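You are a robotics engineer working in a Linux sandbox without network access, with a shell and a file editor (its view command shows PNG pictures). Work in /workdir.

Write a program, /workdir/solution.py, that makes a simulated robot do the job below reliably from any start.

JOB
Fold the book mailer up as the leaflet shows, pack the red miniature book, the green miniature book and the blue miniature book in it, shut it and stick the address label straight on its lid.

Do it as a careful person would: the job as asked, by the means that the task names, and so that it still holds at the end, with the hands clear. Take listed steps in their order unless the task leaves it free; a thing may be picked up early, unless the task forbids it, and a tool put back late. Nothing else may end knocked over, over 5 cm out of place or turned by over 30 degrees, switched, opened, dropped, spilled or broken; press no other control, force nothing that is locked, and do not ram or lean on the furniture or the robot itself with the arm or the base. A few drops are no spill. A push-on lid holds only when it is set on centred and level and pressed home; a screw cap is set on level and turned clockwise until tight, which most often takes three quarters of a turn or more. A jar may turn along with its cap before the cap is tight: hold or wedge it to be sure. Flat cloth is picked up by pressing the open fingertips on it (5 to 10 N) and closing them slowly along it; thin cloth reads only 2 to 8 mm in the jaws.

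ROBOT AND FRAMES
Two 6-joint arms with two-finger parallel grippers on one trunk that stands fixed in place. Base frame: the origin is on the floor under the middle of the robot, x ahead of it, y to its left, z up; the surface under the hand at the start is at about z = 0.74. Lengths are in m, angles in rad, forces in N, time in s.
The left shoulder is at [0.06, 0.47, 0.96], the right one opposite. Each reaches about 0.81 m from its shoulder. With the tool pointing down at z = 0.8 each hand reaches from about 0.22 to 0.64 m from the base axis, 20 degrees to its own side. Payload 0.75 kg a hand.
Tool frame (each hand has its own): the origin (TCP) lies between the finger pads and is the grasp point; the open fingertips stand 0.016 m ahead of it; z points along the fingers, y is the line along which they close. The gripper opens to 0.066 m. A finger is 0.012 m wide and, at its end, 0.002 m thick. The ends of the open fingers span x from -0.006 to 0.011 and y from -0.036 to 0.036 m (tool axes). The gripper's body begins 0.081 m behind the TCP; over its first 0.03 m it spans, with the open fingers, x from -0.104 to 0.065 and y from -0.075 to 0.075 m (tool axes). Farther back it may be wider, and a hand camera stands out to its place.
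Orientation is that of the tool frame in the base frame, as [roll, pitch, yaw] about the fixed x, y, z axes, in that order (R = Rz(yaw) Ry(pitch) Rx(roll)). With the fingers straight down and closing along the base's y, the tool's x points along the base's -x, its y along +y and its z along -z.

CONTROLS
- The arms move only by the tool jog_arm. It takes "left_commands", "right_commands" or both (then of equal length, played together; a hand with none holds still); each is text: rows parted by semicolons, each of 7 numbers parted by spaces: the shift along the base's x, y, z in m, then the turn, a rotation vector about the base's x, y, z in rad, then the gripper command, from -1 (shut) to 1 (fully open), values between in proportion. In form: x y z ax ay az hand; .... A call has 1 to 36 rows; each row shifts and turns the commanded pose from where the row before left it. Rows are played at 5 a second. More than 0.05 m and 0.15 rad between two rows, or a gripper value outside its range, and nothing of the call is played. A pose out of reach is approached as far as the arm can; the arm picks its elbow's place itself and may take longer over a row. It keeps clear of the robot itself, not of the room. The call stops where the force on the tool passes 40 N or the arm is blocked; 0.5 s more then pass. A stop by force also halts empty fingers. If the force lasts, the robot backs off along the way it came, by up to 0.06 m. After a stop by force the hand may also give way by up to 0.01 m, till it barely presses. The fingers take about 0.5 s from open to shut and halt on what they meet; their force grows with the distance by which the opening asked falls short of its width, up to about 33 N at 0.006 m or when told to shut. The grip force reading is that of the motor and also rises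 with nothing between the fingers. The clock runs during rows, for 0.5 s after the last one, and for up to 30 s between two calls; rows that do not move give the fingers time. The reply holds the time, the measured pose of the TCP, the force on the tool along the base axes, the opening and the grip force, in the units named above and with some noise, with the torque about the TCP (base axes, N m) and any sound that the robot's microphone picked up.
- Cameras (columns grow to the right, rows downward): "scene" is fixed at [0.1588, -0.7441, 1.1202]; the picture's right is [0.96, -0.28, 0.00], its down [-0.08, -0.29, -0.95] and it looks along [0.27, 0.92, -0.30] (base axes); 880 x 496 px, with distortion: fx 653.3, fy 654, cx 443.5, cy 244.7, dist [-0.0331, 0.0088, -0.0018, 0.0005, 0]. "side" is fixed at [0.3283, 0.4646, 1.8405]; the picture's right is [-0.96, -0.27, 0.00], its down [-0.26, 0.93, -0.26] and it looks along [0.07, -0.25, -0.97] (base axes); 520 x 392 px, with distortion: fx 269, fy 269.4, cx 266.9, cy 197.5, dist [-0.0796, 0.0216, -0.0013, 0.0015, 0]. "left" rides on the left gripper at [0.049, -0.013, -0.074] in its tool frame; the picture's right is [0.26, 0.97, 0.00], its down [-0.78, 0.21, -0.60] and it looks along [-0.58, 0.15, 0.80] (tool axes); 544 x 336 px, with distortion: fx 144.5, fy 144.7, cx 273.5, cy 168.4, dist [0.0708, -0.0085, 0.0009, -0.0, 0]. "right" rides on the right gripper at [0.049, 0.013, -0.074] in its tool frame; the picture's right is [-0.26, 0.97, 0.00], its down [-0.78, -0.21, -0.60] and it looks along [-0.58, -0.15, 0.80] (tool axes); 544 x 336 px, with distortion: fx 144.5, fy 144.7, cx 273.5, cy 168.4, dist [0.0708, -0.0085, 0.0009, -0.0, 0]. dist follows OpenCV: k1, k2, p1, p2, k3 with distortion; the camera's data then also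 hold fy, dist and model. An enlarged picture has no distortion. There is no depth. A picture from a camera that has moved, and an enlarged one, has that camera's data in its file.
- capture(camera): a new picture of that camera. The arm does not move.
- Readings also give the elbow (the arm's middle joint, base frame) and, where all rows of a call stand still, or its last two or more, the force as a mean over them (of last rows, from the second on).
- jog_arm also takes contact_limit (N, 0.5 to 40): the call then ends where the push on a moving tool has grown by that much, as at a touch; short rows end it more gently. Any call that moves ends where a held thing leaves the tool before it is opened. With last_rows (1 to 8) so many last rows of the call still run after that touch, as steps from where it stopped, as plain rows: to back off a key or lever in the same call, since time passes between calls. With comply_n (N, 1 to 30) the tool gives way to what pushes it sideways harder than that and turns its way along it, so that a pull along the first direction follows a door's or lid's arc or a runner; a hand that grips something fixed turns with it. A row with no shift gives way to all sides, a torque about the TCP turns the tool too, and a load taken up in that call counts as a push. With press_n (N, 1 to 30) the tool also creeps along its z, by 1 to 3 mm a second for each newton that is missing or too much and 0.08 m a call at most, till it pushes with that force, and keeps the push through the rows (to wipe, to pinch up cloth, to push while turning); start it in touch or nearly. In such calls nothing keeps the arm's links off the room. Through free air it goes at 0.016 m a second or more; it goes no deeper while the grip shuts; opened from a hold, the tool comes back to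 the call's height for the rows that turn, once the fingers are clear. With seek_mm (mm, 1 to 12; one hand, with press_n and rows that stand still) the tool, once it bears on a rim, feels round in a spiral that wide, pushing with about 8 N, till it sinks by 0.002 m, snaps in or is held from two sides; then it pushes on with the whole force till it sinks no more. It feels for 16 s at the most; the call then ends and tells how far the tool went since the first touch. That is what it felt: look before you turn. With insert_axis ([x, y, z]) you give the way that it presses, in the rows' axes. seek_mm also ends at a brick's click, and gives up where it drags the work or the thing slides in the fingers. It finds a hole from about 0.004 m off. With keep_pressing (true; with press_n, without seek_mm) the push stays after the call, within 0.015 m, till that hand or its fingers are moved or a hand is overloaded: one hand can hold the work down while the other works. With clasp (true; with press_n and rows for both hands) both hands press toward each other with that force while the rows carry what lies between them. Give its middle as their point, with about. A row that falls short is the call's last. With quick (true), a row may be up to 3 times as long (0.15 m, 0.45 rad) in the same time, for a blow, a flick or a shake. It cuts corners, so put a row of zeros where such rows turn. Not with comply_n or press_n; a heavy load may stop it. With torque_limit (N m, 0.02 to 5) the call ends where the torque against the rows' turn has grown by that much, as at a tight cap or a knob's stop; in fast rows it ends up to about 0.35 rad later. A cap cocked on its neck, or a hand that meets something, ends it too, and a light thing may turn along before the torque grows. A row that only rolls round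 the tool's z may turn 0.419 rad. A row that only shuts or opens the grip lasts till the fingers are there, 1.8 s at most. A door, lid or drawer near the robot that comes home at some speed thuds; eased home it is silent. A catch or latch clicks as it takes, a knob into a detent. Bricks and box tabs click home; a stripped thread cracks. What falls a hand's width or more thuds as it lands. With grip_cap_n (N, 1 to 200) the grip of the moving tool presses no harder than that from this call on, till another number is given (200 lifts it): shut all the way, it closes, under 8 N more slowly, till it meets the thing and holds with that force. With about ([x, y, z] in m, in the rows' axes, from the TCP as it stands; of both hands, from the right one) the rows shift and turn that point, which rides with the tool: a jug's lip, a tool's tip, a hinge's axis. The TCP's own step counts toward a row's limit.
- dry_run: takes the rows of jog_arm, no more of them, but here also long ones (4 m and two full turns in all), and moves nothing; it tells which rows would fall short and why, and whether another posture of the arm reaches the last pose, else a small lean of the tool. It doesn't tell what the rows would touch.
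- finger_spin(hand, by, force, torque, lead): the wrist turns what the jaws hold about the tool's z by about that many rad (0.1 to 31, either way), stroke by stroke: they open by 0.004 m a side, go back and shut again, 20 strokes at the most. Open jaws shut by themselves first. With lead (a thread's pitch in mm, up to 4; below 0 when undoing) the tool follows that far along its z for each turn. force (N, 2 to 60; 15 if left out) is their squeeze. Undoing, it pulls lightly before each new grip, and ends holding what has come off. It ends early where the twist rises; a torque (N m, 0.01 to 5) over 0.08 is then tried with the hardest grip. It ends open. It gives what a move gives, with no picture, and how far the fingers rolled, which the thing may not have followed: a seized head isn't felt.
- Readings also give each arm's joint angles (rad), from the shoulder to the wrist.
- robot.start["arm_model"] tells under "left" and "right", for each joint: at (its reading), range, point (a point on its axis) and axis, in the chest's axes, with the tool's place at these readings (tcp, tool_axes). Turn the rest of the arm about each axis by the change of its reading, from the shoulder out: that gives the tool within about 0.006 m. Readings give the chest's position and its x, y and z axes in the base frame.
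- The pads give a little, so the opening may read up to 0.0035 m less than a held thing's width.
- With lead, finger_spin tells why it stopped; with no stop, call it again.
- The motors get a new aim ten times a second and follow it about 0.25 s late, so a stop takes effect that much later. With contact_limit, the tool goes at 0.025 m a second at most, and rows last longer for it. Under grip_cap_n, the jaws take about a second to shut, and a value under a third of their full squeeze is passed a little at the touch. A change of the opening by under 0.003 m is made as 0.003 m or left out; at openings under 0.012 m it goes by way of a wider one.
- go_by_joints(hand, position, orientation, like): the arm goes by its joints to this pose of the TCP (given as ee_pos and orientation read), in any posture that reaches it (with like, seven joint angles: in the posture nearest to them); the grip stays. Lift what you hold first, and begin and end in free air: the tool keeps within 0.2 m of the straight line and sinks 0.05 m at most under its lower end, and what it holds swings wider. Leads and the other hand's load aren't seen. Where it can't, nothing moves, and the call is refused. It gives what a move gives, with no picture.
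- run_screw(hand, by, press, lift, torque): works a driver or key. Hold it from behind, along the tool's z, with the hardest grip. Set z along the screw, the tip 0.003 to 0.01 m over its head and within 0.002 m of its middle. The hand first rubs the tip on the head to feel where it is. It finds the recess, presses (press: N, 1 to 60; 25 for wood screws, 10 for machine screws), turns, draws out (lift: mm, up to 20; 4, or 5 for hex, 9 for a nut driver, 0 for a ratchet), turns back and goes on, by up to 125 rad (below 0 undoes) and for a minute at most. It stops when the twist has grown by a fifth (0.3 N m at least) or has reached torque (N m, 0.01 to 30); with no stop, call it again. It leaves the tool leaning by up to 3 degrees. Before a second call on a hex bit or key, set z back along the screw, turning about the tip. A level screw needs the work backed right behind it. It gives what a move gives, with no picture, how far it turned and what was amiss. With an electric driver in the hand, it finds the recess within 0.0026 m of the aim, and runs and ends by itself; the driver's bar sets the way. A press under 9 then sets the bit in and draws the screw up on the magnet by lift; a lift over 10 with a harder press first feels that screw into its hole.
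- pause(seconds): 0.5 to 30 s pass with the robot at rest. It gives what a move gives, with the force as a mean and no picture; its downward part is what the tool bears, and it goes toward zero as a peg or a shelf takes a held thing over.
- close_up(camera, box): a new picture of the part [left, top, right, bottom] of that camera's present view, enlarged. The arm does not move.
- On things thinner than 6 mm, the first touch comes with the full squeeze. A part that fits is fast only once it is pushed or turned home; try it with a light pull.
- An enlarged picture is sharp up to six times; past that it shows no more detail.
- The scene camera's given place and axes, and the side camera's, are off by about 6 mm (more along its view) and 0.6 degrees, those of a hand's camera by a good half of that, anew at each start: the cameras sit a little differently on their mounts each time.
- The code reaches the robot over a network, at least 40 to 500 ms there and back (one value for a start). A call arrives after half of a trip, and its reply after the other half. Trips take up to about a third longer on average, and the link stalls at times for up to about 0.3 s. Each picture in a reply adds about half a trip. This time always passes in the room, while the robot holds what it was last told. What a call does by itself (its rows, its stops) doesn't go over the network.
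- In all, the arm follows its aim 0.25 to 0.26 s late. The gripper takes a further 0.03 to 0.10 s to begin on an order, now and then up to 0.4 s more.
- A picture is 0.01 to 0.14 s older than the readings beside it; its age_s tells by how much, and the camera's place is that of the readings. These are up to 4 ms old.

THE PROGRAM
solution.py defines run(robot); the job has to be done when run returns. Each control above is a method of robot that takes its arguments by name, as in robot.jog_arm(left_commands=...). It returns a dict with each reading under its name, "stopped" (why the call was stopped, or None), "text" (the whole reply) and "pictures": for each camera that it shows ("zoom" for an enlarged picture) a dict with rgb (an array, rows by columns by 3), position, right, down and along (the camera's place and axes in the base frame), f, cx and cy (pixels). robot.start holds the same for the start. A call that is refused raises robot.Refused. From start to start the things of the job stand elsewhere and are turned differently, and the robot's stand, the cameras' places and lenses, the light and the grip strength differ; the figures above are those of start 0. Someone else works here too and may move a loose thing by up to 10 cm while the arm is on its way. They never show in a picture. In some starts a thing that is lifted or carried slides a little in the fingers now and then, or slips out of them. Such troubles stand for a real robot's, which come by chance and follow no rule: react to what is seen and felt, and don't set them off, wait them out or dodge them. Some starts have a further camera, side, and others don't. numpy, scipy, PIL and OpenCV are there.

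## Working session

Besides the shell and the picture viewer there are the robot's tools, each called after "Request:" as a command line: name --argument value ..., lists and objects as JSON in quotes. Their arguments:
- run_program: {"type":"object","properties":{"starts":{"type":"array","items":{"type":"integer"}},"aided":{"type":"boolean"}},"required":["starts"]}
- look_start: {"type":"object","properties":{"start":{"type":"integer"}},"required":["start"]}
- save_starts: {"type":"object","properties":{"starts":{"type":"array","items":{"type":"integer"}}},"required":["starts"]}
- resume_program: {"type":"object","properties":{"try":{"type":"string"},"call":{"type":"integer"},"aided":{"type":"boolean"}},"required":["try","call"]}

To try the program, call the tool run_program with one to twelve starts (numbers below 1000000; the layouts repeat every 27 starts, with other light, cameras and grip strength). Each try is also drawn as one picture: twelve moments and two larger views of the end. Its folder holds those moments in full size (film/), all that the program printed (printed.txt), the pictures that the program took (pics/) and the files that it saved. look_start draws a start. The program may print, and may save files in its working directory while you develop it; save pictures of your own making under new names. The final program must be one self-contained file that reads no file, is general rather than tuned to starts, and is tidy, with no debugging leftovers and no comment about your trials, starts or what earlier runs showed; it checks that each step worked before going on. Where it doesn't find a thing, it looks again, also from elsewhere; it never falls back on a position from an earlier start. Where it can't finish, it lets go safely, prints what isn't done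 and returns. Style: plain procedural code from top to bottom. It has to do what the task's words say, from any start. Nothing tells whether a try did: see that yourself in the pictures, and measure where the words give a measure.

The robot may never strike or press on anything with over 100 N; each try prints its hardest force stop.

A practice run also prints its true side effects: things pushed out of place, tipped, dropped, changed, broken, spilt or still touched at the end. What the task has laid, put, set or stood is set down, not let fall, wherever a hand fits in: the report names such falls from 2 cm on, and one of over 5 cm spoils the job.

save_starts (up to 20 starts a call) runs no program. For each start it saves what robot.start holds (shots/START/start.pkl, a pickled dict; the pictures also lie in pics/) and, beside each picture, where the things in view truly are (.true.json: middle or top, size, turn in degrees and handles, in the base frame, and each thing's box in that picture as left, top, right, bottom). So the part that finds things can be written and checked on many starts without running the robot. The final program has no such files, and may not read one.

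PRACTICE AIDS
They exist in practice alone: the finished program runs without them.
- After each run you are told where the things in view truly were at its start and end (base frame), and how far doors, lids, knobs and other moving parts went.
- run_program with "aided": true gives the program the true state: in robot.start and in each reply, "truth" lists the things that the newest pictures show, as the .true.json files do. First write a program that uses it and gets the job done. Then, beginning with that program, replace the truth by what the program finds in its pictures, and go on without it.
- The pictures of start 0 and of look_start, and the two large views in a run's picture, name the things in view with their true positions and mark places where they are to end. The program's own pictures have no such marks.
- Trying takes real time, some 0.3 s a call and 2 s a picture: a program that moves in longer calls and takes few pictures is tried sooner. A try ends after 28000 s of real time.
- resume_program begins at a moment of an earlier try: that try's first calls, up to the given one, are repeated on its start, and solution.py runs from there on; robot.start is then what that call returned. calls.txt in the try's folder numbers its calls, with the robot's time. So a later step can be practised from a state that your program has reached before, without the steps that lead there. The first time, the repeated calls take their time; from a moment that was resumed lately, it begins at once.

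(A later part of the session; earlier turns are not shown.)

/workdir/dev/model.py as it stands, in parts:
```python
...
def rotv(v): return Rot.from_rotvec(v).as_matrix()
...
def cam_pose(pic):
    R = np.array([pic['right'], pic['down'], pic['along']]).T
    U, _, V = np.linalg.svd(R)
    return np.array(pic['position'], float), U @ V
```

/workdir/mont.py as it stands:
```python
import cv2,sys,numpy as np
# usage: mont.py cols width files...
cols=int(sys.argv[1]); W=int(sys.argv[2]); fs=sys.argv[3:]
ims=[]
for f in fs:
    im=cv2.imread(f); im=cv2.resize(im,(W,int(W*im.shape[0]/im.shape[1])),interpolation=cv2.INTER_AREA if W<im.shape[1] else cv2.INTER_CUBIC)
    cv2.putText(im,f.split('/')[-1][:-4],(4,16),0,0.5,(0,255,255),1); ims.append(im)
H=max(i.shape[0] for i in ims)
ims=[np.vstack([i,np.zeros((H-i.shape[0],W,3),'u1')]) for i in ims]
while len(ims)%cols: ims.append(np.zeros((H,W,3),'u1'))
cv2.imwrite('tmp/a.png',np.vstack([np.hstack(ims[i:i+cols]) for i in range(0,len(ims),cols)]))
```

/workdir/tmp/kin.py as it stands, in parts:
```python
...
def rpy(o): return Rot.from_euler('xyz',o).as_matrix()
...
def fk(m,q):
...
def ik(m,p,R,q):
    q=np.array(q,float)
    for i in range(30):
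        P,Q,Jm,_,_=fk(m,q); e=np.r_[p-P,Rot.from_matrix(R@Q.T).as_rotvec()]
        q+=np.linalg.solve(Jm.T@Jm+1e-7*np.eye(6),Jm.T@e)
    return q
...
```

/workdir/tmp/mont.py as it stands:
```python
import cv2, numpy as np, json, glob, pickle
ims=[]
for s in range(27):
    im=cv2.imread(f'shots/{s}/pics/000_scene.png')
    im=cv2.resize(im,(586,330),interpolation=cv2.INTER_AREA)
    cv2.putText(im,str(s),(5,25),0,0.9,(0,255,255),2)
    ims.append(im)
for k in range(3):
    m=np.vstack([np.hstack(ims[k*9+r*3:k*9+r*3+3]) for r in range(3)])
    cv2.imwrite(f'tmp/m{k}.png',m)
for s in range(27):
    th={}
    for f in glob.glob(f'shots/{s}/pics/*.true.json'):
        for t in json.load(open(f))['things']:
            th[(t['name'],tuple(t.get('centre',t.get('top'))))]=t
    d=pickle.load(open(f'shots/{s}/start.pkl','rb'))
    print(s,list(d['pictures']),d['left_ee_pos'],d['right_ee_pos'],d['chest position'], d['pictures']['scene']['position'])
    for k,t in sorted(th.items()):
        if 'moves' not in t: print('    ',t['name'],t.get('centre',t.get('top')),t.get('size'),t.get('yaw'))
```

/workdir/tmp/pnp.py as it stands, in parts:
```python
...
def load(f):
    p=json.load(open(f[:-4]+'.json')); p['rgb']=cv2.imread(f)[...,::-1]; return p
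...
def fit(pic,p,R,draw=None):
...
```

```bash
cd /workdir; cat > tmp/cal.py <<'E'
import sys; sys.path.insert(0,'dev'); sys.path.insert(0,'tmp')
from pnp import *
from kin import fk,ik,rpy,J
from scipy.optimize import least_squares
out={}
for run,B,yaw in (('006_start15',[.338,.037,.7415],-91),('006_start4',[.381,-.025,.7415],-89)):
    L=pickle.load(open(f'runs/{run}/log.pkl','rb')); M=L[0][1]['arm_model']; RB=rotv([0,0,np.radians(yaw)])
    for h in ('right','left'):
        D=[]
        for e in L:
            if len(e)==3 and ((len(D)<24 and h=='right') or h=='left'):
                c,r,pic=e
                if np.linalg.norm(pic['position']-r[h+'_ee_pos'])>0.1: continue
                p,R=cam_pose(pic); p2,R2,n,rms=fit(pic,RB.T@(p-B),RB.T@R); 
                q=np.array(r[h+'_joint angles'])[J]; P=np.array(r[h+'_ee_pos']); Q=rpy(r[h+'_orientation'])
                q=ik(M[h],P,Q,q); qc=ik(M[h],*c[h],q)
                D.append(dict(q=q,qc=qc,P=P,Q=Q,pc=p,Rc=R,pt=RB@p2+B,Rt=RB@R2,n=n,rms=rms,F=np.r_[r[h+'_wrist_force'],r[h+'_moment']],m=M[h]))
        out[run,h]=D
pickle.dump(out,open('tmp/cal.pkl','wb'))
E
python3 tmp/cal.py; cat > tmp/cal2.py <<'E'
import sys; sys.path.insert(0,'dev'); sys.path.insert(0,'tmp')
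from model import *
import pickle
from kin import fk,ik,rpy,J
from scipy.optimize import least_squares
np.set_printoptions(precision=2,suppress=True,linewidth=200)
out=pickle.load(open('tmp/cal.pkl','rb'))
for key,D in out.items():
    print(key,len(D),'n',min(d['n'] for d in D),'rms',max(d['rms'] for d in D))
    q=np.degrees([d['q'] for d in D]); qc=np.degrees([d['qc'] for d in D]); sg=np.sign(np.diff(qc,axis=0)); e=(qc-q)[1:]
    for j in range(6):
        A=np.c_[np.ones(len(sg)),sg[:,j]]; w=np.linalg.lstsq(A,e[:,j],rcond=None)[0]; print('  j',j,w,round(np.std(e[:,j]-A@w),2),end='')
    print()
    def res(x,mode):
        o=[]
        for k,d in enumerate(D):
            dq=x[:6].copy()
            if mode>=2:
                P,Q,Jm,pt,ax=fk(d['m'],d['q']); pt=pt+[0,0,.96]
                ms=[(0.8,(pt[1]+pt[2])/2,1),(0.85,pt[3],2),(0.25,pt[4],3),(0.7,P-Q[:,2]*0.11,5)]
                g=np.array([sum(np.cross(c-pt[j],[0,0,-9.8*m])@ax[j] for m,c,l in ms if l>=j) for j in range(6)])
                dq+=g*x[18:24]
            if mode>=3 and k>0: dq+=x[24:30]*sg[k-1]
            P,Q,_,_,_=fk(d['m'],d['q']+dq); Rb=rotv(x[9:12])
            lp=d['Q'].T@(d['pc']-d['P']); lR=d['Q'].T@d['Rc']
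            p=Rb@(P+Q@(lp+x[12:15])-[.35,0,.74])+[.35,0,.74]+x[6:9]; R=Rb@Q@rotv(x[15:18])@lR
            o.append(np.r_[(d['pt']-p)*1000,Rot.from_matrix(d['Rt']@R.T).as_rotvec()*200])
        return np.r_[np.ravel(o),x*10]
    for mode in (1,2,3):
        s=least_squares(res,np.zeros(30),args=(mode,),loss='soft_l1'); x=s.x; r=s.fun[:-30].reshape(-1,6)
        print('  mode',mode,'res',np.sqrt((r**2).mean(0)),'dq',np.degrees(x[:6]),'base',x[6:9]*1000,np.degrees(x[9:12]),'cam',x[12:15]*1000,np.degrees(x[15:18]),np.degrees(x[18:24]) if mode>1 else '',np.degrees(x[24:30]) if mode>2 else '')
E
python3 tmp/cal2.py | sed 's/  */ /g'
```

```text
Traceback (most recent call last):
  File "/workdir/tmp/cal.py", line 13, in <module>
    if np.linalg.norm(pic['position']-r[h+'_ee_pos'])>0.1: continue
                                      ~^^^^^^^^^^^^^
KeyError: 'right_ee_pos'
Traceback (most recent call last):
  File "/workdir/tmp/cal2.py", line 7, in <module>
    out=pickle.load(open('tmp/cal.pkl','rb'))
                    ~~~~^^^^^^^^^^^^^^^^^^^^
FileNotFoundError: [Errno 2] No such file or directory: 'tmp/cal.pkl'
```

```bash
cd /workdir; python3 - <<'E'
import pickle
L=pickle.load(open('runs/006_start4/log.pkl','rb')); print(L[4][1]); 
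s=open('tmp/cal.py').read()
s=s.replace("for e in L:","for i,e in enumerate(L):").replace("c,r,pic=e","c,r,pic=e; r=L[i-1][1]")
open('tmp/cal.py','w').write(s)
E
python3 tmp/cal.py; python3 tmp/cal2.py | sed 's/  */ /g'
```

```text
{'stopped': None, 'text': 'taken', 'taken': ''}
('006_start15', 'right') 24 n 155 rms 0.2276126508645882
 j 0 [-0.04 0.05] 0.13 j 1 [-1.13 0.62] 0.33 j 2 [-0.14 0.19] 0.43 j 3 [0.14 0.17] 0.21 j 4 [-0.13 0.15] 0.38 j 5 [-0.01 0.13] 0.27
 mode 1 res [0.38 0.42 0.47 0.22 0.23 0.21] dq [-0.15 -0.36 -0.04 0.13 -0.73 0.72] base [-5.65 2. -2.17] [ 0.02 0.35 -0.34] cam [-2.35 -0.23 2.46] [ 0.2 -0.06 1.11] 
 mode 2 res [0.36 0.4 0.45 0.23 0.25 0.2 ] dq [-0.15 0.08 -0.4 0.13 -0.76 0.72] base [-5.89 1.66 -1.26] [ 0.03 0.34 -0.34] cam [-2.36 -0.19 2.62] [ 0.21 -0.07 1.11] [ 0. -0.03 0.06 -0. -0.01 -0.04] 
 mode 3 res [0.36 0.38 0.42 0.23 0.21 0.2 ] dq [-0.15 -0.01 0. 0.1 -0.76 0.74] base [-5.86 2.04 -1.11] [ 0.07 0.35 -0.35] cam [-2.36 -0.29 2.62] [ 0.21 -0.07 1.1 ] [ 0. -0.03 -0.02 0.03 0.14 -0.03] [ 0.01 -0.01 -0.03 0. 0.03 0.02]
('006_start15', 'left') 24 n 45 rms 0.41981003917709525
 j 0 [0.01 0.14] 0.19 j 1 [-1.34 0.65] 0.43 j 2 [-0.1 0.42] 0.44 j 3 [-0.01 0.19] 0.18 j 4 [0.07 0.15] 0.33 j 5 [-0.04 0.14] 0.33
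 mode 1 res [5.73 7.96 9.19 5.54 5.6 6.61] dq [ 0.49 -0.02 -0.65 -1.83 2.72 -1.91] base [ 3.86 -1.59 -5.25] [ 0.18 0.15 -0.56] cam [ 2.6 -2.85 -7.1 ] [-0.03 -0.16 2.18] 
 mode 2 res [5.72 7.92 9.2 5.56 5.58 6.57] dq [ 0.48 0.12 -0.87 -1.82 2.72 -1.9 ] base [ 4.95 -2.88 -2.21] [-0.06 -0.06 -0.57] cam [ 2.53 -2.86 -6.73] [-0.05 -0.19 2.19] [ 0. 0.01 0.09 0.57 0.2 -0.03] 
 mode 3 res [5.7 7.92 9.2 5.54 5.58 6.56] dq [ 0.48 -0.06 -0.44 -1.8 2.72 -1.9 ] base [ 5.34 -3.18 -2.47] [-0.07 -0.08 -0.57] cam [ 2.56 -2.89 -6.78] [-0.06 -0.19 2.2 ] [-0. 0.02 0.01 0.68 0.35 -0.03] [ 0.01 -0.03 -0.06 0.02 -0. -0.02]
('006_start4', 'right') 24 n 116 rms 0.29091528376656506
 j 0 [-0.01 -0.02] 0.13 j 1 [-0.93 0.54] 0.35 j 2 [-0.4 0.14] 0.35 j 3 [-0.06 0.04] 0.25 j 4 [0.05 0.13] 0.31 j 5 [ 0.02 -0.07] 0.24
 mode 1 res [4.56 5.27 6.67 4.32 2.75 3.1 ] dq [-0.6 -0.21 -0.25 3.21 -1.33 0.87] base [-2.38 -4.03 -1.35] [ 0.19 0.4 -0.6 ] cam [-2.82 -3.66 1.57] [-0.07 -0.14 0.78] 
 mode 2 res [4.56 5.21 6.65 4.38 2.76 3.11] dq [-0.61 -0.11 -0.65 3.16 -1.38 0.89] base [-1.97 -3.42 -0.38] [ 0.28 0.35 -0.6 ] cam [-2.75 -3.6 1.53] [-0.08 -0.12 0.78] [-0. -0.01 0.12 0.12 -0.01 -0.01] 
 mode 3 res [4.56 5.15 6.44 4.43 2.82 2.99] dq [-0.62 -0.67 -0.51 3.11 -1.31 0.86] base [-2.45 -3.67 -2. ] [ 0.22 0.46 -0.62] cam [-2.75 -3.49 1.33] [-0.09 -0.11 0.78] [ 0. 0.05 0.08 0.12 -0.12 0.01] [ 0. -0.07 -0.04 0.01 -0.07 0.1 ]
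('006_start4', 'left') 24 n 69 rms 0.3253658018339371
 j 0 [0.05 0.03] 0.13 j 1 [-1.01 0.81] 0.29 j 2 [-0.51 0.56] 0.39 j 3 [0.13 0.24] 0.19 j 4 [-0.02 0.17] 0.28 j 5 [-0.03 0.13] 0.23
 mode 1 res [3.8 6.83 6.5 3.98 1.89 2.88] dq [-0.35 0.13 0.34 2.08 -0.96 1.65] base [1.29 2.82 2.59] [-0.11 -0.3 0.27] cam [-1.66 5.1 -7.17] [-0.45 0.51 -0.86] 
 mode 2 res [3.8 6.82 6.49 3.94 1.86 2.88] dq [-0.34 -0.04 0.57 2.09 -0.93 1.65] base [1.55 2.56 3.3 ] [-0.18 -0.34 0.26] cam [-1.66 5.09 -6.76] [-0.48 0.51 -0.87] [-0. 0.02 -0.05 0.29 0.58 0.02] 
 mode 3 res [3.77 6.85 6.44 3.86 1.86 2.87] dq [-0.34 0. 0.5 2.11 -0.92 1.62] base [1.43 2.77 3.05] [-0.15 -0.3 0.25] cam [-1.68 5.03 -6.54] [-0.5 0.5 -0.9] [ 0. 0.01 -0.04 0.32 0.38 0.02] [ 0.01 0.02 0.01 0.01 -0.06 0.04]
```

```bash
cd /workdir; cat > tmp/fr.py <<'E'
import sys; sys.path.insert(0,'dev'); sys.path.insert(0,'tmp')
from model import *
import pickle
from kin import fk,ik,rpy,J
from scipy.optimize import least_squares
np.set_printoptions(precision=2,suppress=True,linewidth=200)
out=pickle.load(open('tmp/cal.pkl','rb'))
def grav(m,q):
    P,Q,Jm,pt,ax=fk(m,q); pt=pt+[0,0,.96]
    ms=[(0.8,(pt[1]+pt[2])/2,1),(0.85,pt[3],2),(0.25,pt[4],3),(0.7,P-Q[:,2]*0.11-Q[:,0]*0.015,5)]
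    return np.array([sum(np.cross(c-pt[j],[0,0,-9.8*m])@ax[j] for m,c,l in ms if l>=j) for j in range(6)])
for key,D in out.items():
    m=D[0]['m']; paths=[]
    for a,b in zip(D,D[1:]):
        P0,R0=fk(m,a['qc'])[:2]; P1,R1=fk(m,b['qc'])[:2]; rv=Rot.from_matrix(R1@R0.T).as_rotvec(); q=a['qc']; pa=[]
        for f in np.linspace(0,1,9)[1:]:
            q=ik(m,P0+f*(P1-P0),rotv(rv*f)@R0,q); pa.append((np.degrees(q),grav(m,q)))
        paths.append((np.degrees(a['q']),pa,np.degrees(b['q']),fk(m,b['q'])[2].T@b['F']))
    print(key)
    for j in range(6):
        def res(x):
            o=[]
            for q,pa,qe,_ in paths:
                q=q[j]
                for qc,g in pa:
                    c=qc[j]+x[0]+x[1]*g[j]; f=x[2]+x[3]*abs(g[j]); q=np.clip(q,c-f,c+f)
                o.append(qe[j]-q)
            return np.r_[o,x[3]*.3,x[1]*.1]
        s=least_squares(res,[0,0,.3,0]); e=np.array([p[1][-1][0][j]-p[2][j] for p in paths]); t=np.array([p[3][j] for p in paths]); g=np.array([p[1][-1][1][j] for p in paths])
        w=np.linalg.lstsq(np.c_[e,g,np.ones(len(e))],t,rcond=None)[0]
        print('  j',j,s.x,'res',round(np.std(s.fun),2),'g',g.min().round(1),g.max().round(1),'tau~e,g,1',w,np.std(t-np.c_[e,g,np.ones(len(e))]@w).round(2))
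    if key[1]=='left': print(np.c_[[p[1][-1][0][1]-p[1][-2][0][1] for p in paths],[p[1][-1][0][1]-p[2][1] for p in paths],[p[1][-1][1][1] for p in paths]].T)
E
python3 tmp/fr.py| sed 's/  */ /g'; sed -i 's/np.sqrt((r\*\*2).mean(0))/np.median(abs(r),0)*1.5,(abs(r).max(1)>3).sum()/; s/for mode in (1,2,3)/for mode in (1,)/; s/soft_l1/cauchy/' tmp/cal2.py; python3 tmp/cal2.py | grep mode| sed 's/  */ /g'
```

```text
('006_start15', 'right')
 j 0 [0.04 0. 0.05 0. ] res 0.12 g 0.0 0.0 tau~e,g,1 [1.03 0. 0.06] 0.96
 j 1 [-0.51 0.19 1.58 -0.09] res 0.2 g 5.8 10.2 tau~e,g,1 [ 0.02 0.1 -0.09] 0.84
 j 2 [ 2.22 -0.49 2.63 -0.56] res 0.36 g 3.7 4.5 tau~e,g,1 [ -3.36 4.36 -18.54] 2.9
 j 3 [-0.12 0.9 0.07 0.18] res 0.13 g -0.3 0.3 tau~e,g,1 [-0.56 -0.24 0.04] 0.23
 j 4 [0.03 1.31 0.12 0.76] res 0.26 g -0.2 0.3 tau~e,g,1 [-1.57 0.1 -0.24] 2.4
 j 5 [-0.01 3.61 0.14 0.08] res 0.22 g -0.1 0.1 tau~e,g,1 [-0.01 -0.67 0.01] 0.04
('006_start15', 'left')
 j 0 [-0.01 0. 0.14 0. ] res 0.18 g 0.0 0.0 tau~e,g,1 [0.81 0. 0.27] 0.73
 j 1 [-0.76 0.25 1.05 -0.01] res 0.28 g 6.3 10.4 tau~e,g,1 [-0.2 0.32 -2.27] 0.73
 j 2 [-0.96 0.25 0.16 0.05] res 0.42 g 3.5 4.6 tau~e,g,1 [ -2.88 4.63 -19.66] 2.54
 j 3 [0.01 0.32 0.11 0.53] res 0.13 g -0.3 0.3 tau~e,g,1 [ 0.17 0.4 -0.06] 0.23
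 j 4 [-0.01 -0.22 0.03 1.5 ] res 0.23 g -0.0 0.3 tau~e,g,1 [ 0.31 -15.75 2.1 ] 2.4
 j 5 [ 0.06 1.94 0.2 -0.02] res 0.27 g -0.0 0.1 tau~e,g,1 [ 0.03 -0.76 0.01] 0.04
[[-2.34 3.24 3.86 -0.58 -1.02 -0.13 2.96 -1.14 2.09 1.1 -1.06 5. -0.62 1.29 -0.72 -0.57 2.34 3.7 -0.51 4.33 -2.55 6.09 -2.5 ]
 [-1.46 -0.33 -0.8 -2.27 -1.76 -1.62 -0.45 -2.12 -0.58 -0.79 -1.55 -0.47 -2.21 -0.83 -2.4 -2.3 -0.5 -0.47 -2.72 -1.35 -2.57 -1.04 -2.07]
 [ 6.53 8.66 10.23 9.22 7.49 6.27 9.16 8.26 9.61 8.16 6.81 9.6 8.17 8.77 7.29 6.51 8.41 10.04 8.91 10.35 7.07 9.93 7.39]]
('006_start4', 'right')
 j 0 [ 0.01 -0. -0. 0. ] res 0.12 g 0.0 0.0 tau~e,g,1 [ 1.99 0. -0.04] 0.71
 j 1 [0. 0.13 0.49 0.04] res 0.22 g 5.8 9.7 tau~e,g,1 [-1.52 0.68 -6.48] 0.73
 j 2 [-2.23 0.63 -0.56 0.18] res 0.27 g 3.6 4.4 tau~e,g,1 [ -1.82 4.31 -17.8 ] 2.23
 j 3 [ 0.06 0.05 0.15 -0.25] res 0.22 g -0.4 0.3 tau~e,g,1 [0.14 0.75 0.05] 0.17
 j 4 [ 0.06 -0.23 0.24 -0.04] res 0.25 g -0.1 0.4 tau~e,g,1 [-1.03 0. 0.5 ] 1.84
 j 5 [-0.02 0.01 0. -0. ] res 0.24 g -0.1 0.1 tau~e,g,1 [-0.04 -1.35 -0. ] 0.06
('006_start4', 'left')
 j 0 [-0.05 0. 0.03 0. ] res 0.12 g 0.0 0.0 tau~e,g,1 [-0.21 0. 0.01] 0.85
 j 1 [ 0.02 0.12 -0.16 0.12] res 0.2 g 6.5 10.6 tau~e,g,1 [ 0.56 -0.04 1.76] 0.82
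 j 2 [-0.42 0.21 -3.32 0.9 ] res 0.28 g 3.7 4.6 tau~e,g,1 [ -4.61 3.94 -19.1 ] 1.47
 j 3 [-0.11 0.22 0.21 0.22] res 0.15 g -0.3 0.4 tau~e,g,1 [0.01 1.09 0.09] 0.19
 j 4 [-0.06 1.08 0.16 -0.22] res 0.24 g -0.1 0.4 tau~e,g,1 [5.18 1.4 0.15] 2.32
 j 5 [0.06 0.76 0.16 0.23] res 0.2 g -0.1 0.1 tau~e,g,1 [ 0.01 -0.96 0. ] 0.04
[[ 3.08 -0.27 -0.43 -0.47 4.97 -1.61 1.93 3.24 -1.05 1.58 -1.09 3.06 -1.84 -1.94 3. 1.85 1.78 -1.41 -0.45 6.86 -1.1 -1.52 1.52]
 [-0.42 -0.75 -2.72 -1.6 0.15 -1.51 -0.13 -0.23 -2.12 -0.18 -1.69 -0.33 -1.67 -1.62 -0.16 0.01 0.15 -1.91 -1.55 -0.2 -1.96 -1.64 -0.37]
 [ 9.54 10.49 10.14 8.57 10.3 7.64 8.95 10.58 9.76 10.17 9.02 10.01 8.5 6.5 8.38 8.79 9.68 7.83 7.27 10.1 8.68 7.16 7.84]]
 mode 1 res [0.47 0.39 0.48 0.22 0.16 0.24] 0 dq [-0.15 -0.35 -0.04 0.14 -0.74 0.7 ] base [-5.65 1.93 -2.07] [ 0.02 0.35 -0.33] cam [-2.37 -0.25 2.51] [ 0.2 -0.06 1.14] 
 mode 1 res [0.46 0.26 0.31 0.29 0.22 0.16] 5 dq [ 0.51 0.1 -0.5 -1.88 2.58 -1.9 ] base [ 4.05 -1.56 -3.12] [ 0.14 0.05 -0.59] cam [ 2.23 -2.86 -6.8 ] [ 0.04 -0.2 2.1 ] 
 mode 1 res [0.4 0.47 0.55 0.26 0.21 0.22] 4 dq [-0.53 -0.37 0.13 3.23 -1.47 1.01] base [-1.29 -3.83 -0.32] [ 0.14 0.22 -0.5 ] cam [-3.5 -3.89 2.26] [-0.17 -0.06 0.88] 
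 mode 1 res [0.38 0.37 0.5 0.31 0.28 0.15] 4 dq [-0.35 0.13 0.33 2. -0.87 1.45] base [1.25 2.65 2.6 ] [-0.11 -0.33 0.27] cam [-1.8 4.8 -7.26] [-0.38 0.47 -1.11] 
```

```bash
cd /workdir
cat > dev/a_head.py <<'E'
import numpy as np
import cv2
from scipy.ndimage import map_coordinates
from scipy.optimize import least_squares
from scipy.spatial.transform import Rotation

MM = 0.001
TABLE = 0.74
HANDS = ('left', 'right')
SIDE = {'left': -1, 'right': 1}
UP = np.array([0.0, 0.0, 1.0])


class Trouble(Exception):
    """A step that could not be completed."""


def turn(vector):
    """Rotation matrix of a rotation vector."""
    return cv2.Rodrigues(np.array(vector, float))[0]


def turn_of(matrix):
    return Rotation.from_matrix(matrix).as_rotvec()


def about_z(angle):
    return turn([0, 0, angle])


def unit(v):
    v = np.asarray(v, float)
    return v / np.linalg.norm(v, axis=-1, keepdims=True)


def cross(a, b):
    return a[..., [1, 2, 0]] * b[..., [2, 0, 1]] - a[..., [2, 0, 1]] * b[..., [1, 2, 0]]

E
cat > dev/b_arm.py <<'E'

# ---------------------------------------------------------------- arms

JOINTS = [0, 1, 3, 4, 5, 6]
TIP = np.array([0.0035, 0.0, 0.016])
OPEN = 0.066
FRICTION = np.radians([0.22, 0.75, 0.5, 0.2, 0.25, 0.2])
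SAG = np.radians([0.0, 0.125, 0.06, 0.2, 0.2, 0.0])
PIVOT = np.array([0.35, 0.0, TABLE])
S = {}


def chain(hand, q):
    """Tool pose, joint points and joint axes that the motors' angles q stand for."""
    m = S['model'][hand]
    R, t, points, axes = np.eye(3), np.zeros(3), [], []
    for a, p, dq in zip(m['axis'], m['point'], q - m['at']):
        axes.append(R @ a)
        points.append(R @ p + t)
        r = turn(a * dq)
        t, R = t + R @ (p - r @ p), R @ r
    return R @ m['tcp'] + t, R @ m['tool'], np.array(points), np.array(axes)


def solve(hand, p, R, q):
    """Motor angles near q for a read pose; None where it is out of reach."""
    q = q.copy()
    for _ in range(60):
        P, Q, points, axes = chain(hand, q)
        e = np.r_[p - P, 0.2 * turn_of(R @ Q.T)]
        if np.abs(e).max() < 2e-6:
            return q
        J = np.c_[cross(axes, P - points), 0.2 * axes].T
        dq = np.linalg.solve(J.T @ J + 1e-7 * np.eye(6), J.T @ e)
        q += dq * min(1.0, 0.3 / np.abs(dq).max())
    return None


def true_pose(hand, q, cal=None):
    """Tool pose at the motor angles q, corrected by the calibration."""
    cal = S['cal'][hand] if cal is None else cal
    p, R = chain(hand, q + cal[:6])[:2]
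    B = turn(cal[9:12])
    return B @ (p - PIVOT) + PIVOT + cal[6:9], B @ R


def true_solve(hand, p, R, q):
    cal = S['cal'][hand]
    B = turn(cal[9:12])
    q = solve(hand, B.T @ (p - PIVOT - cal[6:9]) + PIVOT, B.T @ R, q + cal[:6])
    if q is None:
        return None
    q -= cal[:6]
    low, high = S['model'][hand]['range'].T
    return q if np.all((q > low + 0.03) & (q < high - 0.03)) else None


def weight_torque(hand, q):
    p, R, points, axes = chain(hand, q)
    masses = [(0.8, (points[1] + points[2]) / 2, 1), (0.85, points[3], 2), (0.25, points[4], 3),
              (0.7, p - 0.11 * R[:, 2] - 0.015 * R[:, 0], 5)]
    torque = np.zeros(6)
    for mass, centre, last in masses:
        torque[:last + 1] += (cross(centre - points, -9.8 * mass * UP) * axes).sum(1)[:last + 1]
    return torque


def take_readings(reply):
    S['reply'] = reply
    for hand in HANDS:
        p = np.array(reply[hand + '_ee_pos'])
        R = Rotation.from_euler('xyz', reply[hand + '_orientation']).as_matrix()
        q = np.array(reply[hand + '_joint angles'])[JOINTS]
        fine = solve(hand, p, R, q)
        S['q'][hand] = fine if fine is not None and np.abs(fine - q).max() < 0.01 else q
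        S['read'][hand] = (p, R)


def start_arms(robot):
    start = robot.start
    S.update(robot=robot, model={}, q={}, read={}, aim={}, command={}, way={}, trim={}, cal={}, grip={})
    for hand in HANDS:
        m = start['arm_model'][hand]
        U, _, V = np.linalg.svd(np.array(m['tool_axes']).T)
        chest = np.array(start['chest position']).round(3)
        S['model'][hand] = dict(axis=unit(np.array(m['axis'])[JOINTS]), point=np.array(m['point'])[JOINTS] + chest,
                                at=np.array(m['at'])[JOINTS], range=np.array(m['range'])[JOINTS],
                                tcp=np.array(m['tcp']) + chest, tool=U @ V)
        S['cal'][hand] = np.zeros(18)
        S['way'][hand] = np.zeros(6)
        S['trim'][hand] = np.zeros((2, 6))
        S['grip'][hand] = OPEN
    take_readings(start)


def jump(hand, q):
    """Go to the motor angles q by the joints, through free air."""
    p, R = chain(hand, q)[:2]
    like = np.zeros(7)
    like[JOINTS] = q
    take_readings(S['robot'].go_by_joints(hand=hand, position=p.tolist(), like=like.tolist(),
                                          orientation=Rotation.from_matrix(R).as_euler('xyz').tolist()))
    S['command'][hand], S['aim'][hand] = (p, R), q.copy()
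    S['way'][hand] = np.zeros(6)


def lead(hand, q, way):
    """How far the command has to lead the angles q against weight and friction."""
    trim = S['trim'][hand]
    return -SAG * weight_torque(hand, q) + way * FRICTION + (trim[1] * (1 + way) + trim[0] * (1 - way)) / 2


def play(tracks, **options):
    """Play rows of (motor angles, opening) for one hand or both; returns why it stopped, or None."""
    count = max(len(rows) for rows in tracks.values())
    for first in range(0, count, 36):
        commands = {}
        for hand, rows in tracks.items():
            text = []
            for k in range(first, min(count, first + 36)):
                q, gap = rows[min(k, len(rows) - 1)]
                step = q - S['aim'][hand]
                S['way'][hand] = np.clip(S['way'][hand] + step / np.radians(0.08), -1, 1)
                p, R = chain(hand, q + lead(hand, q, S['way'][hand]))[:2]
                p0, R0 = S['command'][hand]
                shift, spin = p - p0, turn_of(R @ R0.T)
                part = 1 / max(1.0, np.linalg.norm(shift) / 0.049, np.linalg.norm(spin) / 0.149)
                shift, spin = (shift * part).round(6), (spin * part).round(6)
                text.append(' '.join('%.6f' % x for x in [*shift, *spin, 2 * gap / OPEN - 1]))
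                S['command'][hand], S['aim'][hand], S['grip'][hand] = (p0 + shift, turn(spin) @ R0), q, gap
            commands[hand + '_commands'] = ';'.join(text)
        reply = S['robot'].jog_arm(**commands, **options)
        take_readings(reply)
        if reply['stopped']:
            print('stopped:', reply['stopped'])
            for hand in tracks:
                jump_state(hand)
            return reply['stopped']
    return None


def jump_state(hand):
    S['command'][hand], S['aim'][hand] = S['read'][hand], S['q'][hand].copy()
    S['way'][hand] = np.zeros(6)


def settle(hands, within=0.7 * MM, tries=3):
    """In free air: correct the commands until the hands stand where they were sent."""
    for attempt in range(tries + 1):
        late = {}
        for hand in hands:
            aim, q = S['aim'][hand], S['q'][hand]
            miss = aim - q
            for j in np.flatnonzero(np.abs(S['way'][hand]) > 0.99):
                S['trim'][hand][int(S['way'][hand][j] > 0), j] += np.clip(0.7 * miss[j], -0.006, 0.006)
            if np.linalg.norm(chain(hand, aim)[0] - chain(hand, q)[0]) > within and attempt < tries:
                S['way'][hand] = np.where(np.abs(miss) > np.radians(0.06), np.sign(miss), S['way'][hand])
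                late[hand] = [(aim, S['grip'][hand])] * 2
        if not late or play(late):
            return


def glide(hand, poses, gap=None, speed=0.04, spin=0.5):
    """Rows that lead through the true tool poses in straight lines, at speed m/s."""
    q = S['aim'][hand]
    p0, R0 = true_pose(hand, q)
    gap0 = S['grip'][hand]
    rows = []
    for pose in poses:
        p, R = pose[:2]
        gap1 = pose[2] if len(pose) > 2 else gap0 if gap is None else gap
        swing = turn_of(R @ R0.T)
        n = max(1, int(np.ceil(5 * max(np.linalg.norm(p - p0) / speed, np.linalg.norm(swing) / spin) - 0.01)))
        for f in np.arange(1, n + 1) / n:
            q = true_solve(hand, p0 + f * (p - p0), turn(f * swing) @ R0, q)
            if q is None:
                raise Trouble('the %s hand cannot reach %s' % (hand, np.round(p, 3)))
            rows.append((q, gap0 + f * (gap1 - gap0) if len(pose) > 2 else gap1))
        p0, R0, gap0 = p, R, gap1
    return rows


def posture(hand, p, R):
    """Motor angles for a true tool pose, with the wrist bent downward."""
    shoulder = S['model'][hand]['point'][1]
    wrist = p - 0.2 * R[:, 2] - shoulder
    best = None
    for roll in (0.0, 1.3, -1.3):
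        for twist in (0.0, 2.0, -2.0):
            seed = np.array([np.arctan2(wrist[1], wrist[0]) * SIDE[hand], 0.3, 1.4, roll, 1.0, twist])
            q = true_solve(hand, p, R, seed)
            if q is not None and q[4] > 0 and (best is None or abs(q[3]) < abs(best[3]) - 0.01):
                best = q
        if best is not None:
            return best
    raise Trouble('the %s hand cannot reach %s' % (hand, np.round(p, 3)))


def swing_to(hand, p, R, gap=None):
    """Rows through free air: the tool goes straight while the wrist's joints turn evenly."""
    q0, q1 = S['aim'][hand], posture(hand, p, R)
    gap = S['grip'][hand] if gap is None else gap
    p0 = true_pose(hand, q0)[0]
    fine = []
    for f in np.linspace(0, 1, 25):
        q = q0 + f * (q1 - q0)
        for _ in range(3):
            P, _, points, axes = chain(hand, q)
            J = cross(axes, P - points)[:3].T
            e = p0 + f * (p - p0) - true_pose(hand, q)[0]
            q[:3] += np.linalg.solve(J.T @ J + 1e-4 * np.eye(3), J.T @ e)
        fine.append(q)
    fine = np.array(fine)
    poses = [chain(hand, q)[:2] for q in fine]
    cost = [max(np.linalg.norm(b[0] - a[0]) / 0.03, np.linalg.norm(turn_of(b[1] @ a[1].T)) / 0.125, np.abs(dq).max() / 0.2)
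            for a, b, dq in zip(poses, poses[1:], np.diff(fine, axis=0))]
    run = np.r_[0, np.cumsum(cost)] + np.arange(25) * 1e-6
    n = int(np.ceil(run[-1]))
    marks = np.r_[np.arange(1, n) / n, 1 - 0.4 / n, 1 - 0.1 / n, 1] * run[-1]
    return [(np.array([np.interp(m, run, fine[:, j]) for j in range(6)]), gap) for m in marks]


def pointing(azimuth, lean, roll=0.0):
    """Tool axes: fingers down, leaning toward the azimuth, rolled about themselves (degrees)."""
    a, l, r = np.radians([azimuth, lean, roll])
    return about_z(a) @ turn([0, -l, 0]) @ np.diag([-1.0, 1.0, -1.0]) @ about_z(r)

E
cat > dev/c_see.py <<'E'

# ---------------------------------------------------------------- the mailer's shape

HALF = 1.5 * MM


def make_panels():
    """The die-cut's panels, flat: u to the right, v toward the lid, in the card's middle plane."""
    panels = {}

    def add(name, parent, pivot, axis, outline):
        panels[name] = dict(parent=parent, pivot=np.array([*pivot, 0]) * MM, axis=np.array(axis, float),
                            outline=np.array(outline, float) * MM)

    def mirrored(half):
        return half + [(-u, v) for u, v in half[::-1]]

    notch = [(10.8 * np.cos(a), -114.3 + 11 * np.sin(a)) for a in np.radians([0, 30, 60, 88])]
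    corner = [(64.3 + 23 * np.sin(a), 248 + 23 * np.cos(a)) for a in np.radians([0, 22.5, 45, 67.5, 90])]
    add('base', None, (0, 0), (0, 0, 1), mirrored([(103.2, 51.5), (103.2, -51.5)]))
    add('front', 'base', (0, -51.5), (-1, 0, 0), mirrored([(100.2, -51.5), (100.2, -114.3)] + notch))
    add('back', 'base', (0, 51.5), (1, 0, 0), mirrored([(100.2, 114.6), (100.2, 51.5)]))
    add('lid', 'back', (0, 114.6), (1, 0, 0), mirrored([(92.3, 214.3), (92.3, 114.6)]))
    add('tuck', 'lid', (0, 214.3), (1, 0, 0), mirrored(corner + [(87.3, 214.3)]))
    ear = [(100, 112.6), (122.8, 111), (147.3, 96.7), (147.3, 59.3), (143.4, 55), (100, 54.2)]
    for side, s in SIDE.items():
        for name, parent, outline in [
                ('back ear', 'back', ear),
                ('front ear', 'front', [(u, -v) for u, v in ear[::-1]]),
                ('outer', 'base', [(103.2, 51.5), (110, 52.9), (166.4, 52.9), (166.4, -52.9), (110, -52.9), (103.2, -51.5)]),
                ('top', side + ' outer', [(166.4, 48.7), (173.1, 48.7), (173.1, -48.7), (166.4, -48.7)]),
                ('inner', side + ' top', [(173.1, 48.6), (234.2, 45.7), (234.2, -45.7), (173.1, -48.6)]),
                ('wing', 'lid', [(92.1, 207.8), (146, 188.8), (146, 160), (138.4, 148), (128.5, 135), (118.6, 126.3),
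                                 (110.2, 121.4), (100.2, 118.2), (92.1, 117.4)])]:
            add(side + ' ' + name, parent, (s * outline[0][0], 0), (0, -s, 0), [(s * u, v) for u, v in outline][::s])
    return panels


PANELS = make_panels()


def panel_frames(folds):
    """For each panel, the rotation and shift that take its flat points to where the folds put them."""
    frames = {}
    for name, panel in PANELS.items():
        R, t = frames.get(panel['parent'], (np.eye(3), np.zeros(3)))
        r = turn(panel['axis'] * np.radians(folds.get(name, 0.0)))
        frames[name] = (R @ r, t + R @ (panel['pivot'] - r @ panel['pivot']))
    return frames


def flat_outline():
    """Points along the flat blank's upper outer edge, with their outward normals."""
    points, normals = [], []
    shapes = [(p['outline'] / MM).astype('f4') for p in PANELS.values()]
    for shape in shapes:
        for a, b in zip(shape, np.roll(shape, -1, 0)):
            n = max(1, int(np.linalg.norm(b - a) / 3))
            out = unit([a[1] - b[1], b[0] - a[0]])
            for f in (np.arange(n) + 0.5) / n:
                x = a + f * (b - a)
                if all(cv2.pointPolygonTest(other, tuple(x + 4 * out), False) < 0 for other in shapes):
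                    points.append([*x * MM, HALF])
                    normals.append([*out, 0])
    return np.array(points), np.array(normals)


OUTLINE = flat_outline()

# ---------------------------------------------------------------- cameras


def pixels(pic, c):
    """Pixels of points given in the camera's axes."""
    x = c[..., :2] / np.maximum(c[..., 2:], 1e-3)
    if 'dist' in pic:
        k1, k2, p1, p2, _ = pic['dist']
        a, b = x[..., 0], x[..., 1]
        r2 = np.minimum(a * a + b * b, 5)
        k = 1 + k1 * r2 + k2 * r2 * r2
        x = np.stack([a * k + 2 * p1 * a * b + p2 * (r2 + 2 * a * a), b * k + p1 * (r2 + 2 * b * b) + 2 * p2 * a * b], -1)
    return x * [pic['f'], pic.get('fy', pic['f'])] + [pic['cx'], pic['cy']]


def given_pose(pic):
    U, _, V = np.linalg.svd(np.array([pic['right'], pic['down'], pic['along']]).T)
    return np.array(pic['position'], float), U @ V


def camera_pose(pic, cal=None):
    """Where the camera truly was, by the calibration."""
    name = pic['camera']
    cal = S['cal'][name] if cal is None else cal
    if name not in HANDS:
        p, R = given_pose(pic)
        return p + cal[:3], turn(cal[3:]) @ R
    p, R = true_pose(name, pic['q'], cal)
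    offset, axes = S['mount'][name]
    return p + R @ (offset + cal[12:15]), R @ turn(cal[15:18]) @ axes


def start_cameras(start):
    S['mount'] = {}
    for name, pic in start['pictures'].items():
        pic['camera'] = name
        if name in HANDS:
            p, R = given_pose(pic)
            P, Q = S['read'][name]
            S['mount'][name] = (Q.T @ (p - P), Q.T @ R)
            pic['q'] = S['q'][name]
        else:
            S['cal'][name] = np.zeros(6)


def look(name, box=None):
    if box is None:
        pic = S['robot'].capture(camera=name)['pictures'][name]
    else:
        pic = S['robot'].close_up(camera=name, box=[int(x) for x in box])['pictures']['zoom']
    pic['camera'] = name
    if name in HANDS:
        p, R = given_pose(pic)
        offset, axes = S['mount'][name]
        q = solve(name, p - R @ axes.T @ offset, R @ axes.T, S['q'][name])
        pic['q'] = S['q'][name] if q is None else q
    return pic


def sample(image, xy, outside=0.0):
    return map_coordinates(image, [xy[..., 1], xy[..., 0]], order=1, mode='constant', cval=outside)


def from_above(pic, image, x, y, z, outside=0.0):
    """The image's values at the level points (x, y, z)."""
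    p, R = camera_pose(pic)
    c = (np.stack([x, y, np.full_like(x, z)], -1) - p) @ R
    return np.where(c[..., 2] > 0.35 * np.linalg.norm(c, axis=-1), sample(image, pixels(pic, c), outside), outside)

# ---------------------------------------------------------------- finding the flat blank


def blank_guess(pics):
    """Place and turn of the flat blank, by matching its silhouette on the table."""
    cell = 4 * MM
    x, y = np.meshgrid(np.arange(-0.1, 0.85, cell), np.arange(-0.55, 0.65, cell))
    total = np.zeros(x.shape, 'f4')
    for pic in pics:
        rgb = cv2.GaussianBlur(pic['rgb'].astype('f4'), (0, 0), 1)
        warm = (rgb[..., 0] - rgb[..., 1]) / (rgb[..., 0] + rgb[..., 1] + 20)
        score = np.clip((warm - 0.035) / 0.04, -1, 1) * np.clip((rgb.max(2) - 35) / 30, 0, 1)
        total += from_above(pic, score, x, y, TABLE + 2 * HALF)
    best = (-np.inf, None)
    size = 75
    for yaw in np.radians(np.arange(-180, 180, 3)):
        shape = np.zeros((2 * size + 1, 2 * size + 1), 'u1')
        for panel in PANELS.values():
            corners = panel['outline'] @ about_z(yaw)[:2, :2].T / cell + size
            cv2.fillPoly(shape, [np.round(corners * 16).astype('i4')], 1, shift=4)
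        template = 2.0 * shape - cv2.dilate(shape, np.ones((13, 13)))
        _, value, _, at = cv2.minMaxLoc(cv2.matchTemplate(total, template.astype('f4'), cv2.TM_CCORR))
        if value > best[0]:
            best = (value, np.array([x[0, at[0] + size], y[at[1] + size, 0], yaw]))
    return best[1]


def box_frame(place=None):
    x, y, yaw = S['box'] if place is None else place
    return np.array([x, y, TABLE + HALF]), about_z(yaw)


def fit_blank(pic, p, R, reach):
    """The camera's pose over the flat blank from its outline: pose, information matrix, points used."""
    rgb = cv2.GaussianBlur(pic['rgb'].astype('f4'), (0, 0), 0.7)
    card = rgb[..., 0] - 0.4 * (rgb[..., 1] + rgb[..., 2])
    dark = cv2.dilate(cv2.erode((rgb.max(2) < 38).astype('u1'), np.ones((5, 5))), np.ones((9, 9))).astype('f4')
    points, normals = OUTLINE
    rows = np.arange(len(points))
    moved = np.zeros(6)
    prior = np.diag([1 / 0.02 ** 2] * 3 + [1 / 0.06 ** 2] * 3) * reach ** 0 * 4
    for span in [s for s in (24, 24, 18, 14, 10, 7, 5, 4, 3, 3) if s <= reach]:
        c = (points - p) @ R
        x = pixels(pic, c)
        along = unit(pixels(pic, c + cross(normals, UP) @ R * MM) - x + 1e-9)
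        across = along[:, ::-1] * [-1, 1]
        across *= np.sign(((pixels(pic, c + normals @ R * MM) - x) * across).sum(1))[:, None]
        steps = np.arange(-span - 1, span + 1.1, 0.5)
        line = x[:, None] + steps[None, :, None] * across[:, None]
        profile = sample(card, line, np.nan)
        drop = np.nan_to_num(profile[:, :-2] - profile[:, 2:]) * (1 - sample(dark, line[:, 1:-1], 1))
        i = drop[:, 1:-1].argmax(1) + 1
        a, b, d = drop[rows, i - 1], drop[rows, i], drop[rows, i + 1]
        miss = steps[i + 1] + 0.5 * np.clip(0.5 * (a - d) / (a - 2 * b + d - 1e-6), -1, 1)
        good = (b > 6) & (c[:, 2] > 0.02) & (c[:, 2] > 0.4 * np.linalg.norm(c, axis=1))
        J = np.stack([((pixels(pic, (points - p - e[:3]) @ (turn(e[3:]) @ R)) - x) * across).sum(1) / 1e-5
                      for e in np.eye(6) * 1e-5], 1)
        step = np.zeros(6)
        for scale in (1, 0.7, 0.5, 0.35, 0.25, 0.2, 0.2):
            w = good / (1 + ((miss - J @ step) / (span * scale)) ** 2) ** 2
            step = np.linalg.solve((J.T * w) @ J + prior * span / 3, (J.T * w) @ miss - prior @ moved * span / 3)
        moved += step
        p, R = p + step[:3], turn(step[3:]) @ R
    return dict(pic=pic, p=p, R=R, info=(J.T * w) @ J, used=int((w > 0.3).sum()), seen=int(good.sum()))


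def sight_blank(pic, place, reach):
    """Fit the flat blank in a picture, starting from its supposed place."""
    o, B = box_frame(place)
    p, R = camera_pose(pic)
    return fit_blank(pic, B.T @ (p - o), B.T @ R, reach)


ARM_SPREAD = np.r_[np.radians([0.6, 0.5, 0.6, 2.5, 2.0, 2.0]), [4 * MM] * 3, np.radians([0.25, 0.25, 0.4]),
                   [4 * MM] * 3, np.radians([0.3] * 3)]
FIXED_SPREAD = np.r_[[8 * MM] * 3, np.radians([0.6] * 3)]


def calibrate(sights):
    """Adjust the arms', the cameras' and the blank's places to all sights; returns each sight's misfit."""
    names = list(S['cal'])
    spread = np.concatenate([ARM_SPREAD if n in HANDS else FIXED_SPREAD for n in names])
    cuts = np.cumsum([len(S['cal'][n]) for n in names])[:-1]
    floor = np.diag([0.4 * MM] * 3 + [np.radians(0.08)] * 3) ** 2
    weights = [np.linalg.cholesky(np.linalg.inv(np.linalg.inv(s['info'] + np.eye(6)) + floor)).T for s in sights]

    def misfits(x):
        cal = dict(zip(names, np.split(x[3:] * spread, cuts)))
        o, B = box_frame(x[:3] * 0.01)
        out = []
        for sight, weight in zip(sights, weights):
            p, R = camera_pose(sight['pic'], cal[sight['pic']['camera']])
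            out.append(weight @ np.r_[sight['p'] - B.T @ (p - o), turn_of(sight['R'] @ R.T @ B)])
        return np.array(out)

    def residuals(x):
        m = misfits(x)
        size = np.linalg.norm(m, axis=1, keepdims=True) + 1e-9
        return np.r_[(m * np.sqrt(np.log1p((size / 5) ** 2)) * 5 / size).ravel(), x[3:]]

    x = np.r_[S['box'] / 0.01, np.concatenate([S['cal'][n] for n in names]) / spread]
    x = least_squares(lambda x: np.r_[misfits(x).ravel(), x[3:]], x, method='lm', xtol=1e-4, max_nfev=400).x
    if np.linalg.norm(misfits(x), axis=1).max() > 5:
        x = least_squares(residuals, x, method='lm', xtol=1e-4, max_nfev=1500).x
    S['box'] = x[:3] * 0.01
    S['cal'].update(zip(names, np.split(x[3:] * spread, cuts)))
    return np.linalg.norm(misfits(x), axis=1)

E
cat > dev/d_cal.py <<'E'

def go(targets, exact=False):
    """Move one hand or both through free air to (place, axes[, opening])."""
    stopped = play({hand: swing_to(hand, *target) for hand, target in targets.items()})
    if exact and not stopped:
        settle(list(targets))
    return stopped


def mirror(hand, u, v, z, azimuth, lean, roll):
    """A tool pose given for the right hand in base axes, mirrored for the left."""
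    s = SIDE[hand]
    return np.array([u, v * s, z]), pointing(azimuth * s, lean, roll * s)


def survey(robot):
    """Find the blank and calibrate the arms and cameras on it."""
    start_arms(robot)
    start_cameras(robot.start)
    pics = robot.start['pictures']
    S['box'] = blank_guess([pic for name, pic in pics.items() if name != 'left'])
    sights = [sight_blank(pics['right'], S['box'], 24)]
    for hand in ('left', 'right'):
        jump(hand, posture(hand, *mirror(hand, 0.33, -0.22, 0.96, 40, 5, 0)))
    sights += [sight_blank(look(name), S['box'], 24) for name in pics]
    print([(s['used'], s['seen']) for s in sights], calibrate(sights).round(1))
    for view in [(0.30, -0.15, 0.88, 90, 30, 0), (0.42, -0.16, 0.86, 120, 25, 60), (0.44, -0.14, 0.88, 80, 5, -70),
                 (0.33, -0.12, 0.87, 0, 25, -50), (0.30, -0.16, 0.85, 50, 0, 10)]:
        go({hand: mirror(hand, view[0], view[1] + SIDE[hand] * np.clip(S['box'][1], -0.04, 0.04), *view[2:]) for hand in HANDS})
        sights += [sight_blank(look(hand), S['box'], 14) for hand in HANDS]
        m = calibrate(sights)
    print([(s['used'], s['seen']) for s in sights], m.round(1))
    S['sights'] = sights

E
cat > dev/z_dev.py <<'E'

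import pickle, base64, time, zlib
np.set_printoptions(precision=1, suppress=True, linewidth=200)
NCALL = [0]
class Counted:
    def __init__(self, robot): self.r = robot; self.start = robot.start; self.Refused = robot.Refused
    def __getattr__(self, name):
        f = getattr(self.r, name)
        def call(**kw):
            NCALL[0] += 1
            out = f(**kw)
            if out.get('truth'): S['truth'] = out['truth']
            t = [l for l in out['text'].split('\n') if 'sound' in l or 'click' in l or 'heard' in l]
            if t: print('   SOUND', NCALL[0], t)
            return out
        return call
def checkpoint(name):
    d = {k: v for k, v in S.items() if k not in ('robot', 'sights', 'reply', 'truth')}
    d['ncall'] = NCALL[0]
    pickle.dump(d, open('ck_%s.pkl' % name, 'wb')); print('CK', name, 'call', NCALL[0], 't', S['reply']['clock'])
def begin(robot):
    robot = Counted(robot)
    if STATE:
        S.update(pickle.loads(zlib.decompress(base64.b64decode(STATE)))); S['robot'] = robot; NCALL[0] = S['ncall']
        S['reply'] = robot.start
    return robot
SHORT = {'front wall': 'F', 'back wall': 'B', 'lid': 'L', 'right front ear': 'RFe', 'right back ear': 'RBe', 'left front ear': 'LFe', 'left back ear': 'LBe',
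         'right outer wall': 'Ro', 'right wall top': 'Rt', 'right inner wall': 'Ri', 'left outer wall': 'Lo', 'left wall top': 'Lt', 'left inner wall': 'Li', 'right lid wing': 'Rw', 'left lid wing': 'Lw'}
def truth():
    o = []
    for t in S.get('truth', []):
        if 'now' in t and abs(t['now']) > 0.5: o.append('%s=%d' % (SHORT.get(t['name'][12:], t['name'][12:]), t['now']))
        if t['name'] == 'book mailer': o.append('box %s %d t%d' % (','.join('%d' % round(x * 1000) for x in t['centre']), t['yaw'], t['tilt']))
    return ' '.join(sorted(o))
def tip(hand, finger=0):
    p, R = true_pose(hand, S['q'][hand]); o, B = box_frame()
    x = B.T @ (p + R @ (TIP + [0, finger * S['reply'][hand + '_finger_gap'] / 2, 0]) - o) / MM; x[2] += 1.5
    return x
def zoom_at(name, x, size=0.12):
    o, B = box_frame(); pic = S['pic0'][name]
    if name in HANDS: pic = dict(pic, q=S['q'][name])
    p, R = camera_pose(pic); c = (o + B @ (np.array(x) * MM) - p) @ R; m = pixels(pic, c); w = size * pic['f'] / c[2]; h = w * pic['size'][0] / pic['size'][1]
    w = min(w, pic['size'][1] / 2 - 1); h = min(h, pic['size'][0] / 2 - 1)
    m = np.clip(m, [w, h], [pic['size'][1] - w, pic['size'][0] - h])
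    return look(name, [m[0] - w, m[1] - h, m[0] + w, m[1] + h])
def keep_pics(start):
    S['pic0'] = {n: dict({k: v for k, v in p.items() if k != 'rgb'}, size=p['rgb'].shape) for n, p in start['pictures'].items()}
E
cat > build.py <<'E'
import sys,glob,base64,zlib,re
# build.py exp.py [checkpoint.pkl]
parts=[open(f).read() for f in sorted(glob.glob('dev/[a-y]_*.py'))]
st=''
if len(sys.argv)>2:
    import pickle
    st=base64.b64encode(zlib.compress(open(sys.argv[2],'rb').read())).decode(); print('resume call',pickle.load(open(sys.argv[2],'rb'))['ncall'])
src=''.join(parts)+open('dev/z_dev.py').read()+'\nSTATE=%r\n'%st+open(sys.argv[1]).read()
compile(src,'solution.py','exec'); open('solution.py','w').write(src)
E
mkdir -p exp; cat > exp/e1.py <<'E'
def run(robot):
    robot=begin(robot); t=time.process_time()
    survey(robot); keep_pics(robot.start)
    print('cpu',time.process_time()-t,S['box'][:2]*1000,np.degrees(S['box'][2]))
    for h in HANDS: c=S['cal'][h]; print(np.degrees(c[:6]),c[6:9]*1000,c[12:15]*1000)
    checkpoint('cal')
    go({'left':mirror('left',0.33,-0.3,0.96,40,5,0)})
    pc=camera_pose(S['pic0']['scene'])[0]
    P=np.array([0.40,-0.1,0.86]); az=np.degrees(np.arctan2(*(P-pc)[1::-1])); pitch=np.degrees(np.arctan2(pc[2]-P[2]-0.03,np.linalg.norm((P-pc)[:2])))
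    out=[]
    for roll,gap in ((0,0.03),(-90,0.03),(0,0)):
        go({'right':(P,pointing(az,-pitch*0.6,roll),gap)})
        print('miss',(true_pose('right',S['q']['right'])[0]-P)*1000,end=' '); settle(['right']); print((true_pose('right',S['q']['right'])[0]-P)*1000)
        o,B=box_frame()
        for dz,sz in ((0.025,0.085),(0.09,0.22)):
            pic=zoom_at('scene',B.T@(P+[0,0,dz]-o)/MM,sz)
            out.append((pic,camera_pose(pic),true_pose('right',S['q']['right']),gap))
    pickle.dump(out,open('fing.pkl','wb'))
E
python3 build.py exp/e1.py
```

```text
(no output)
```

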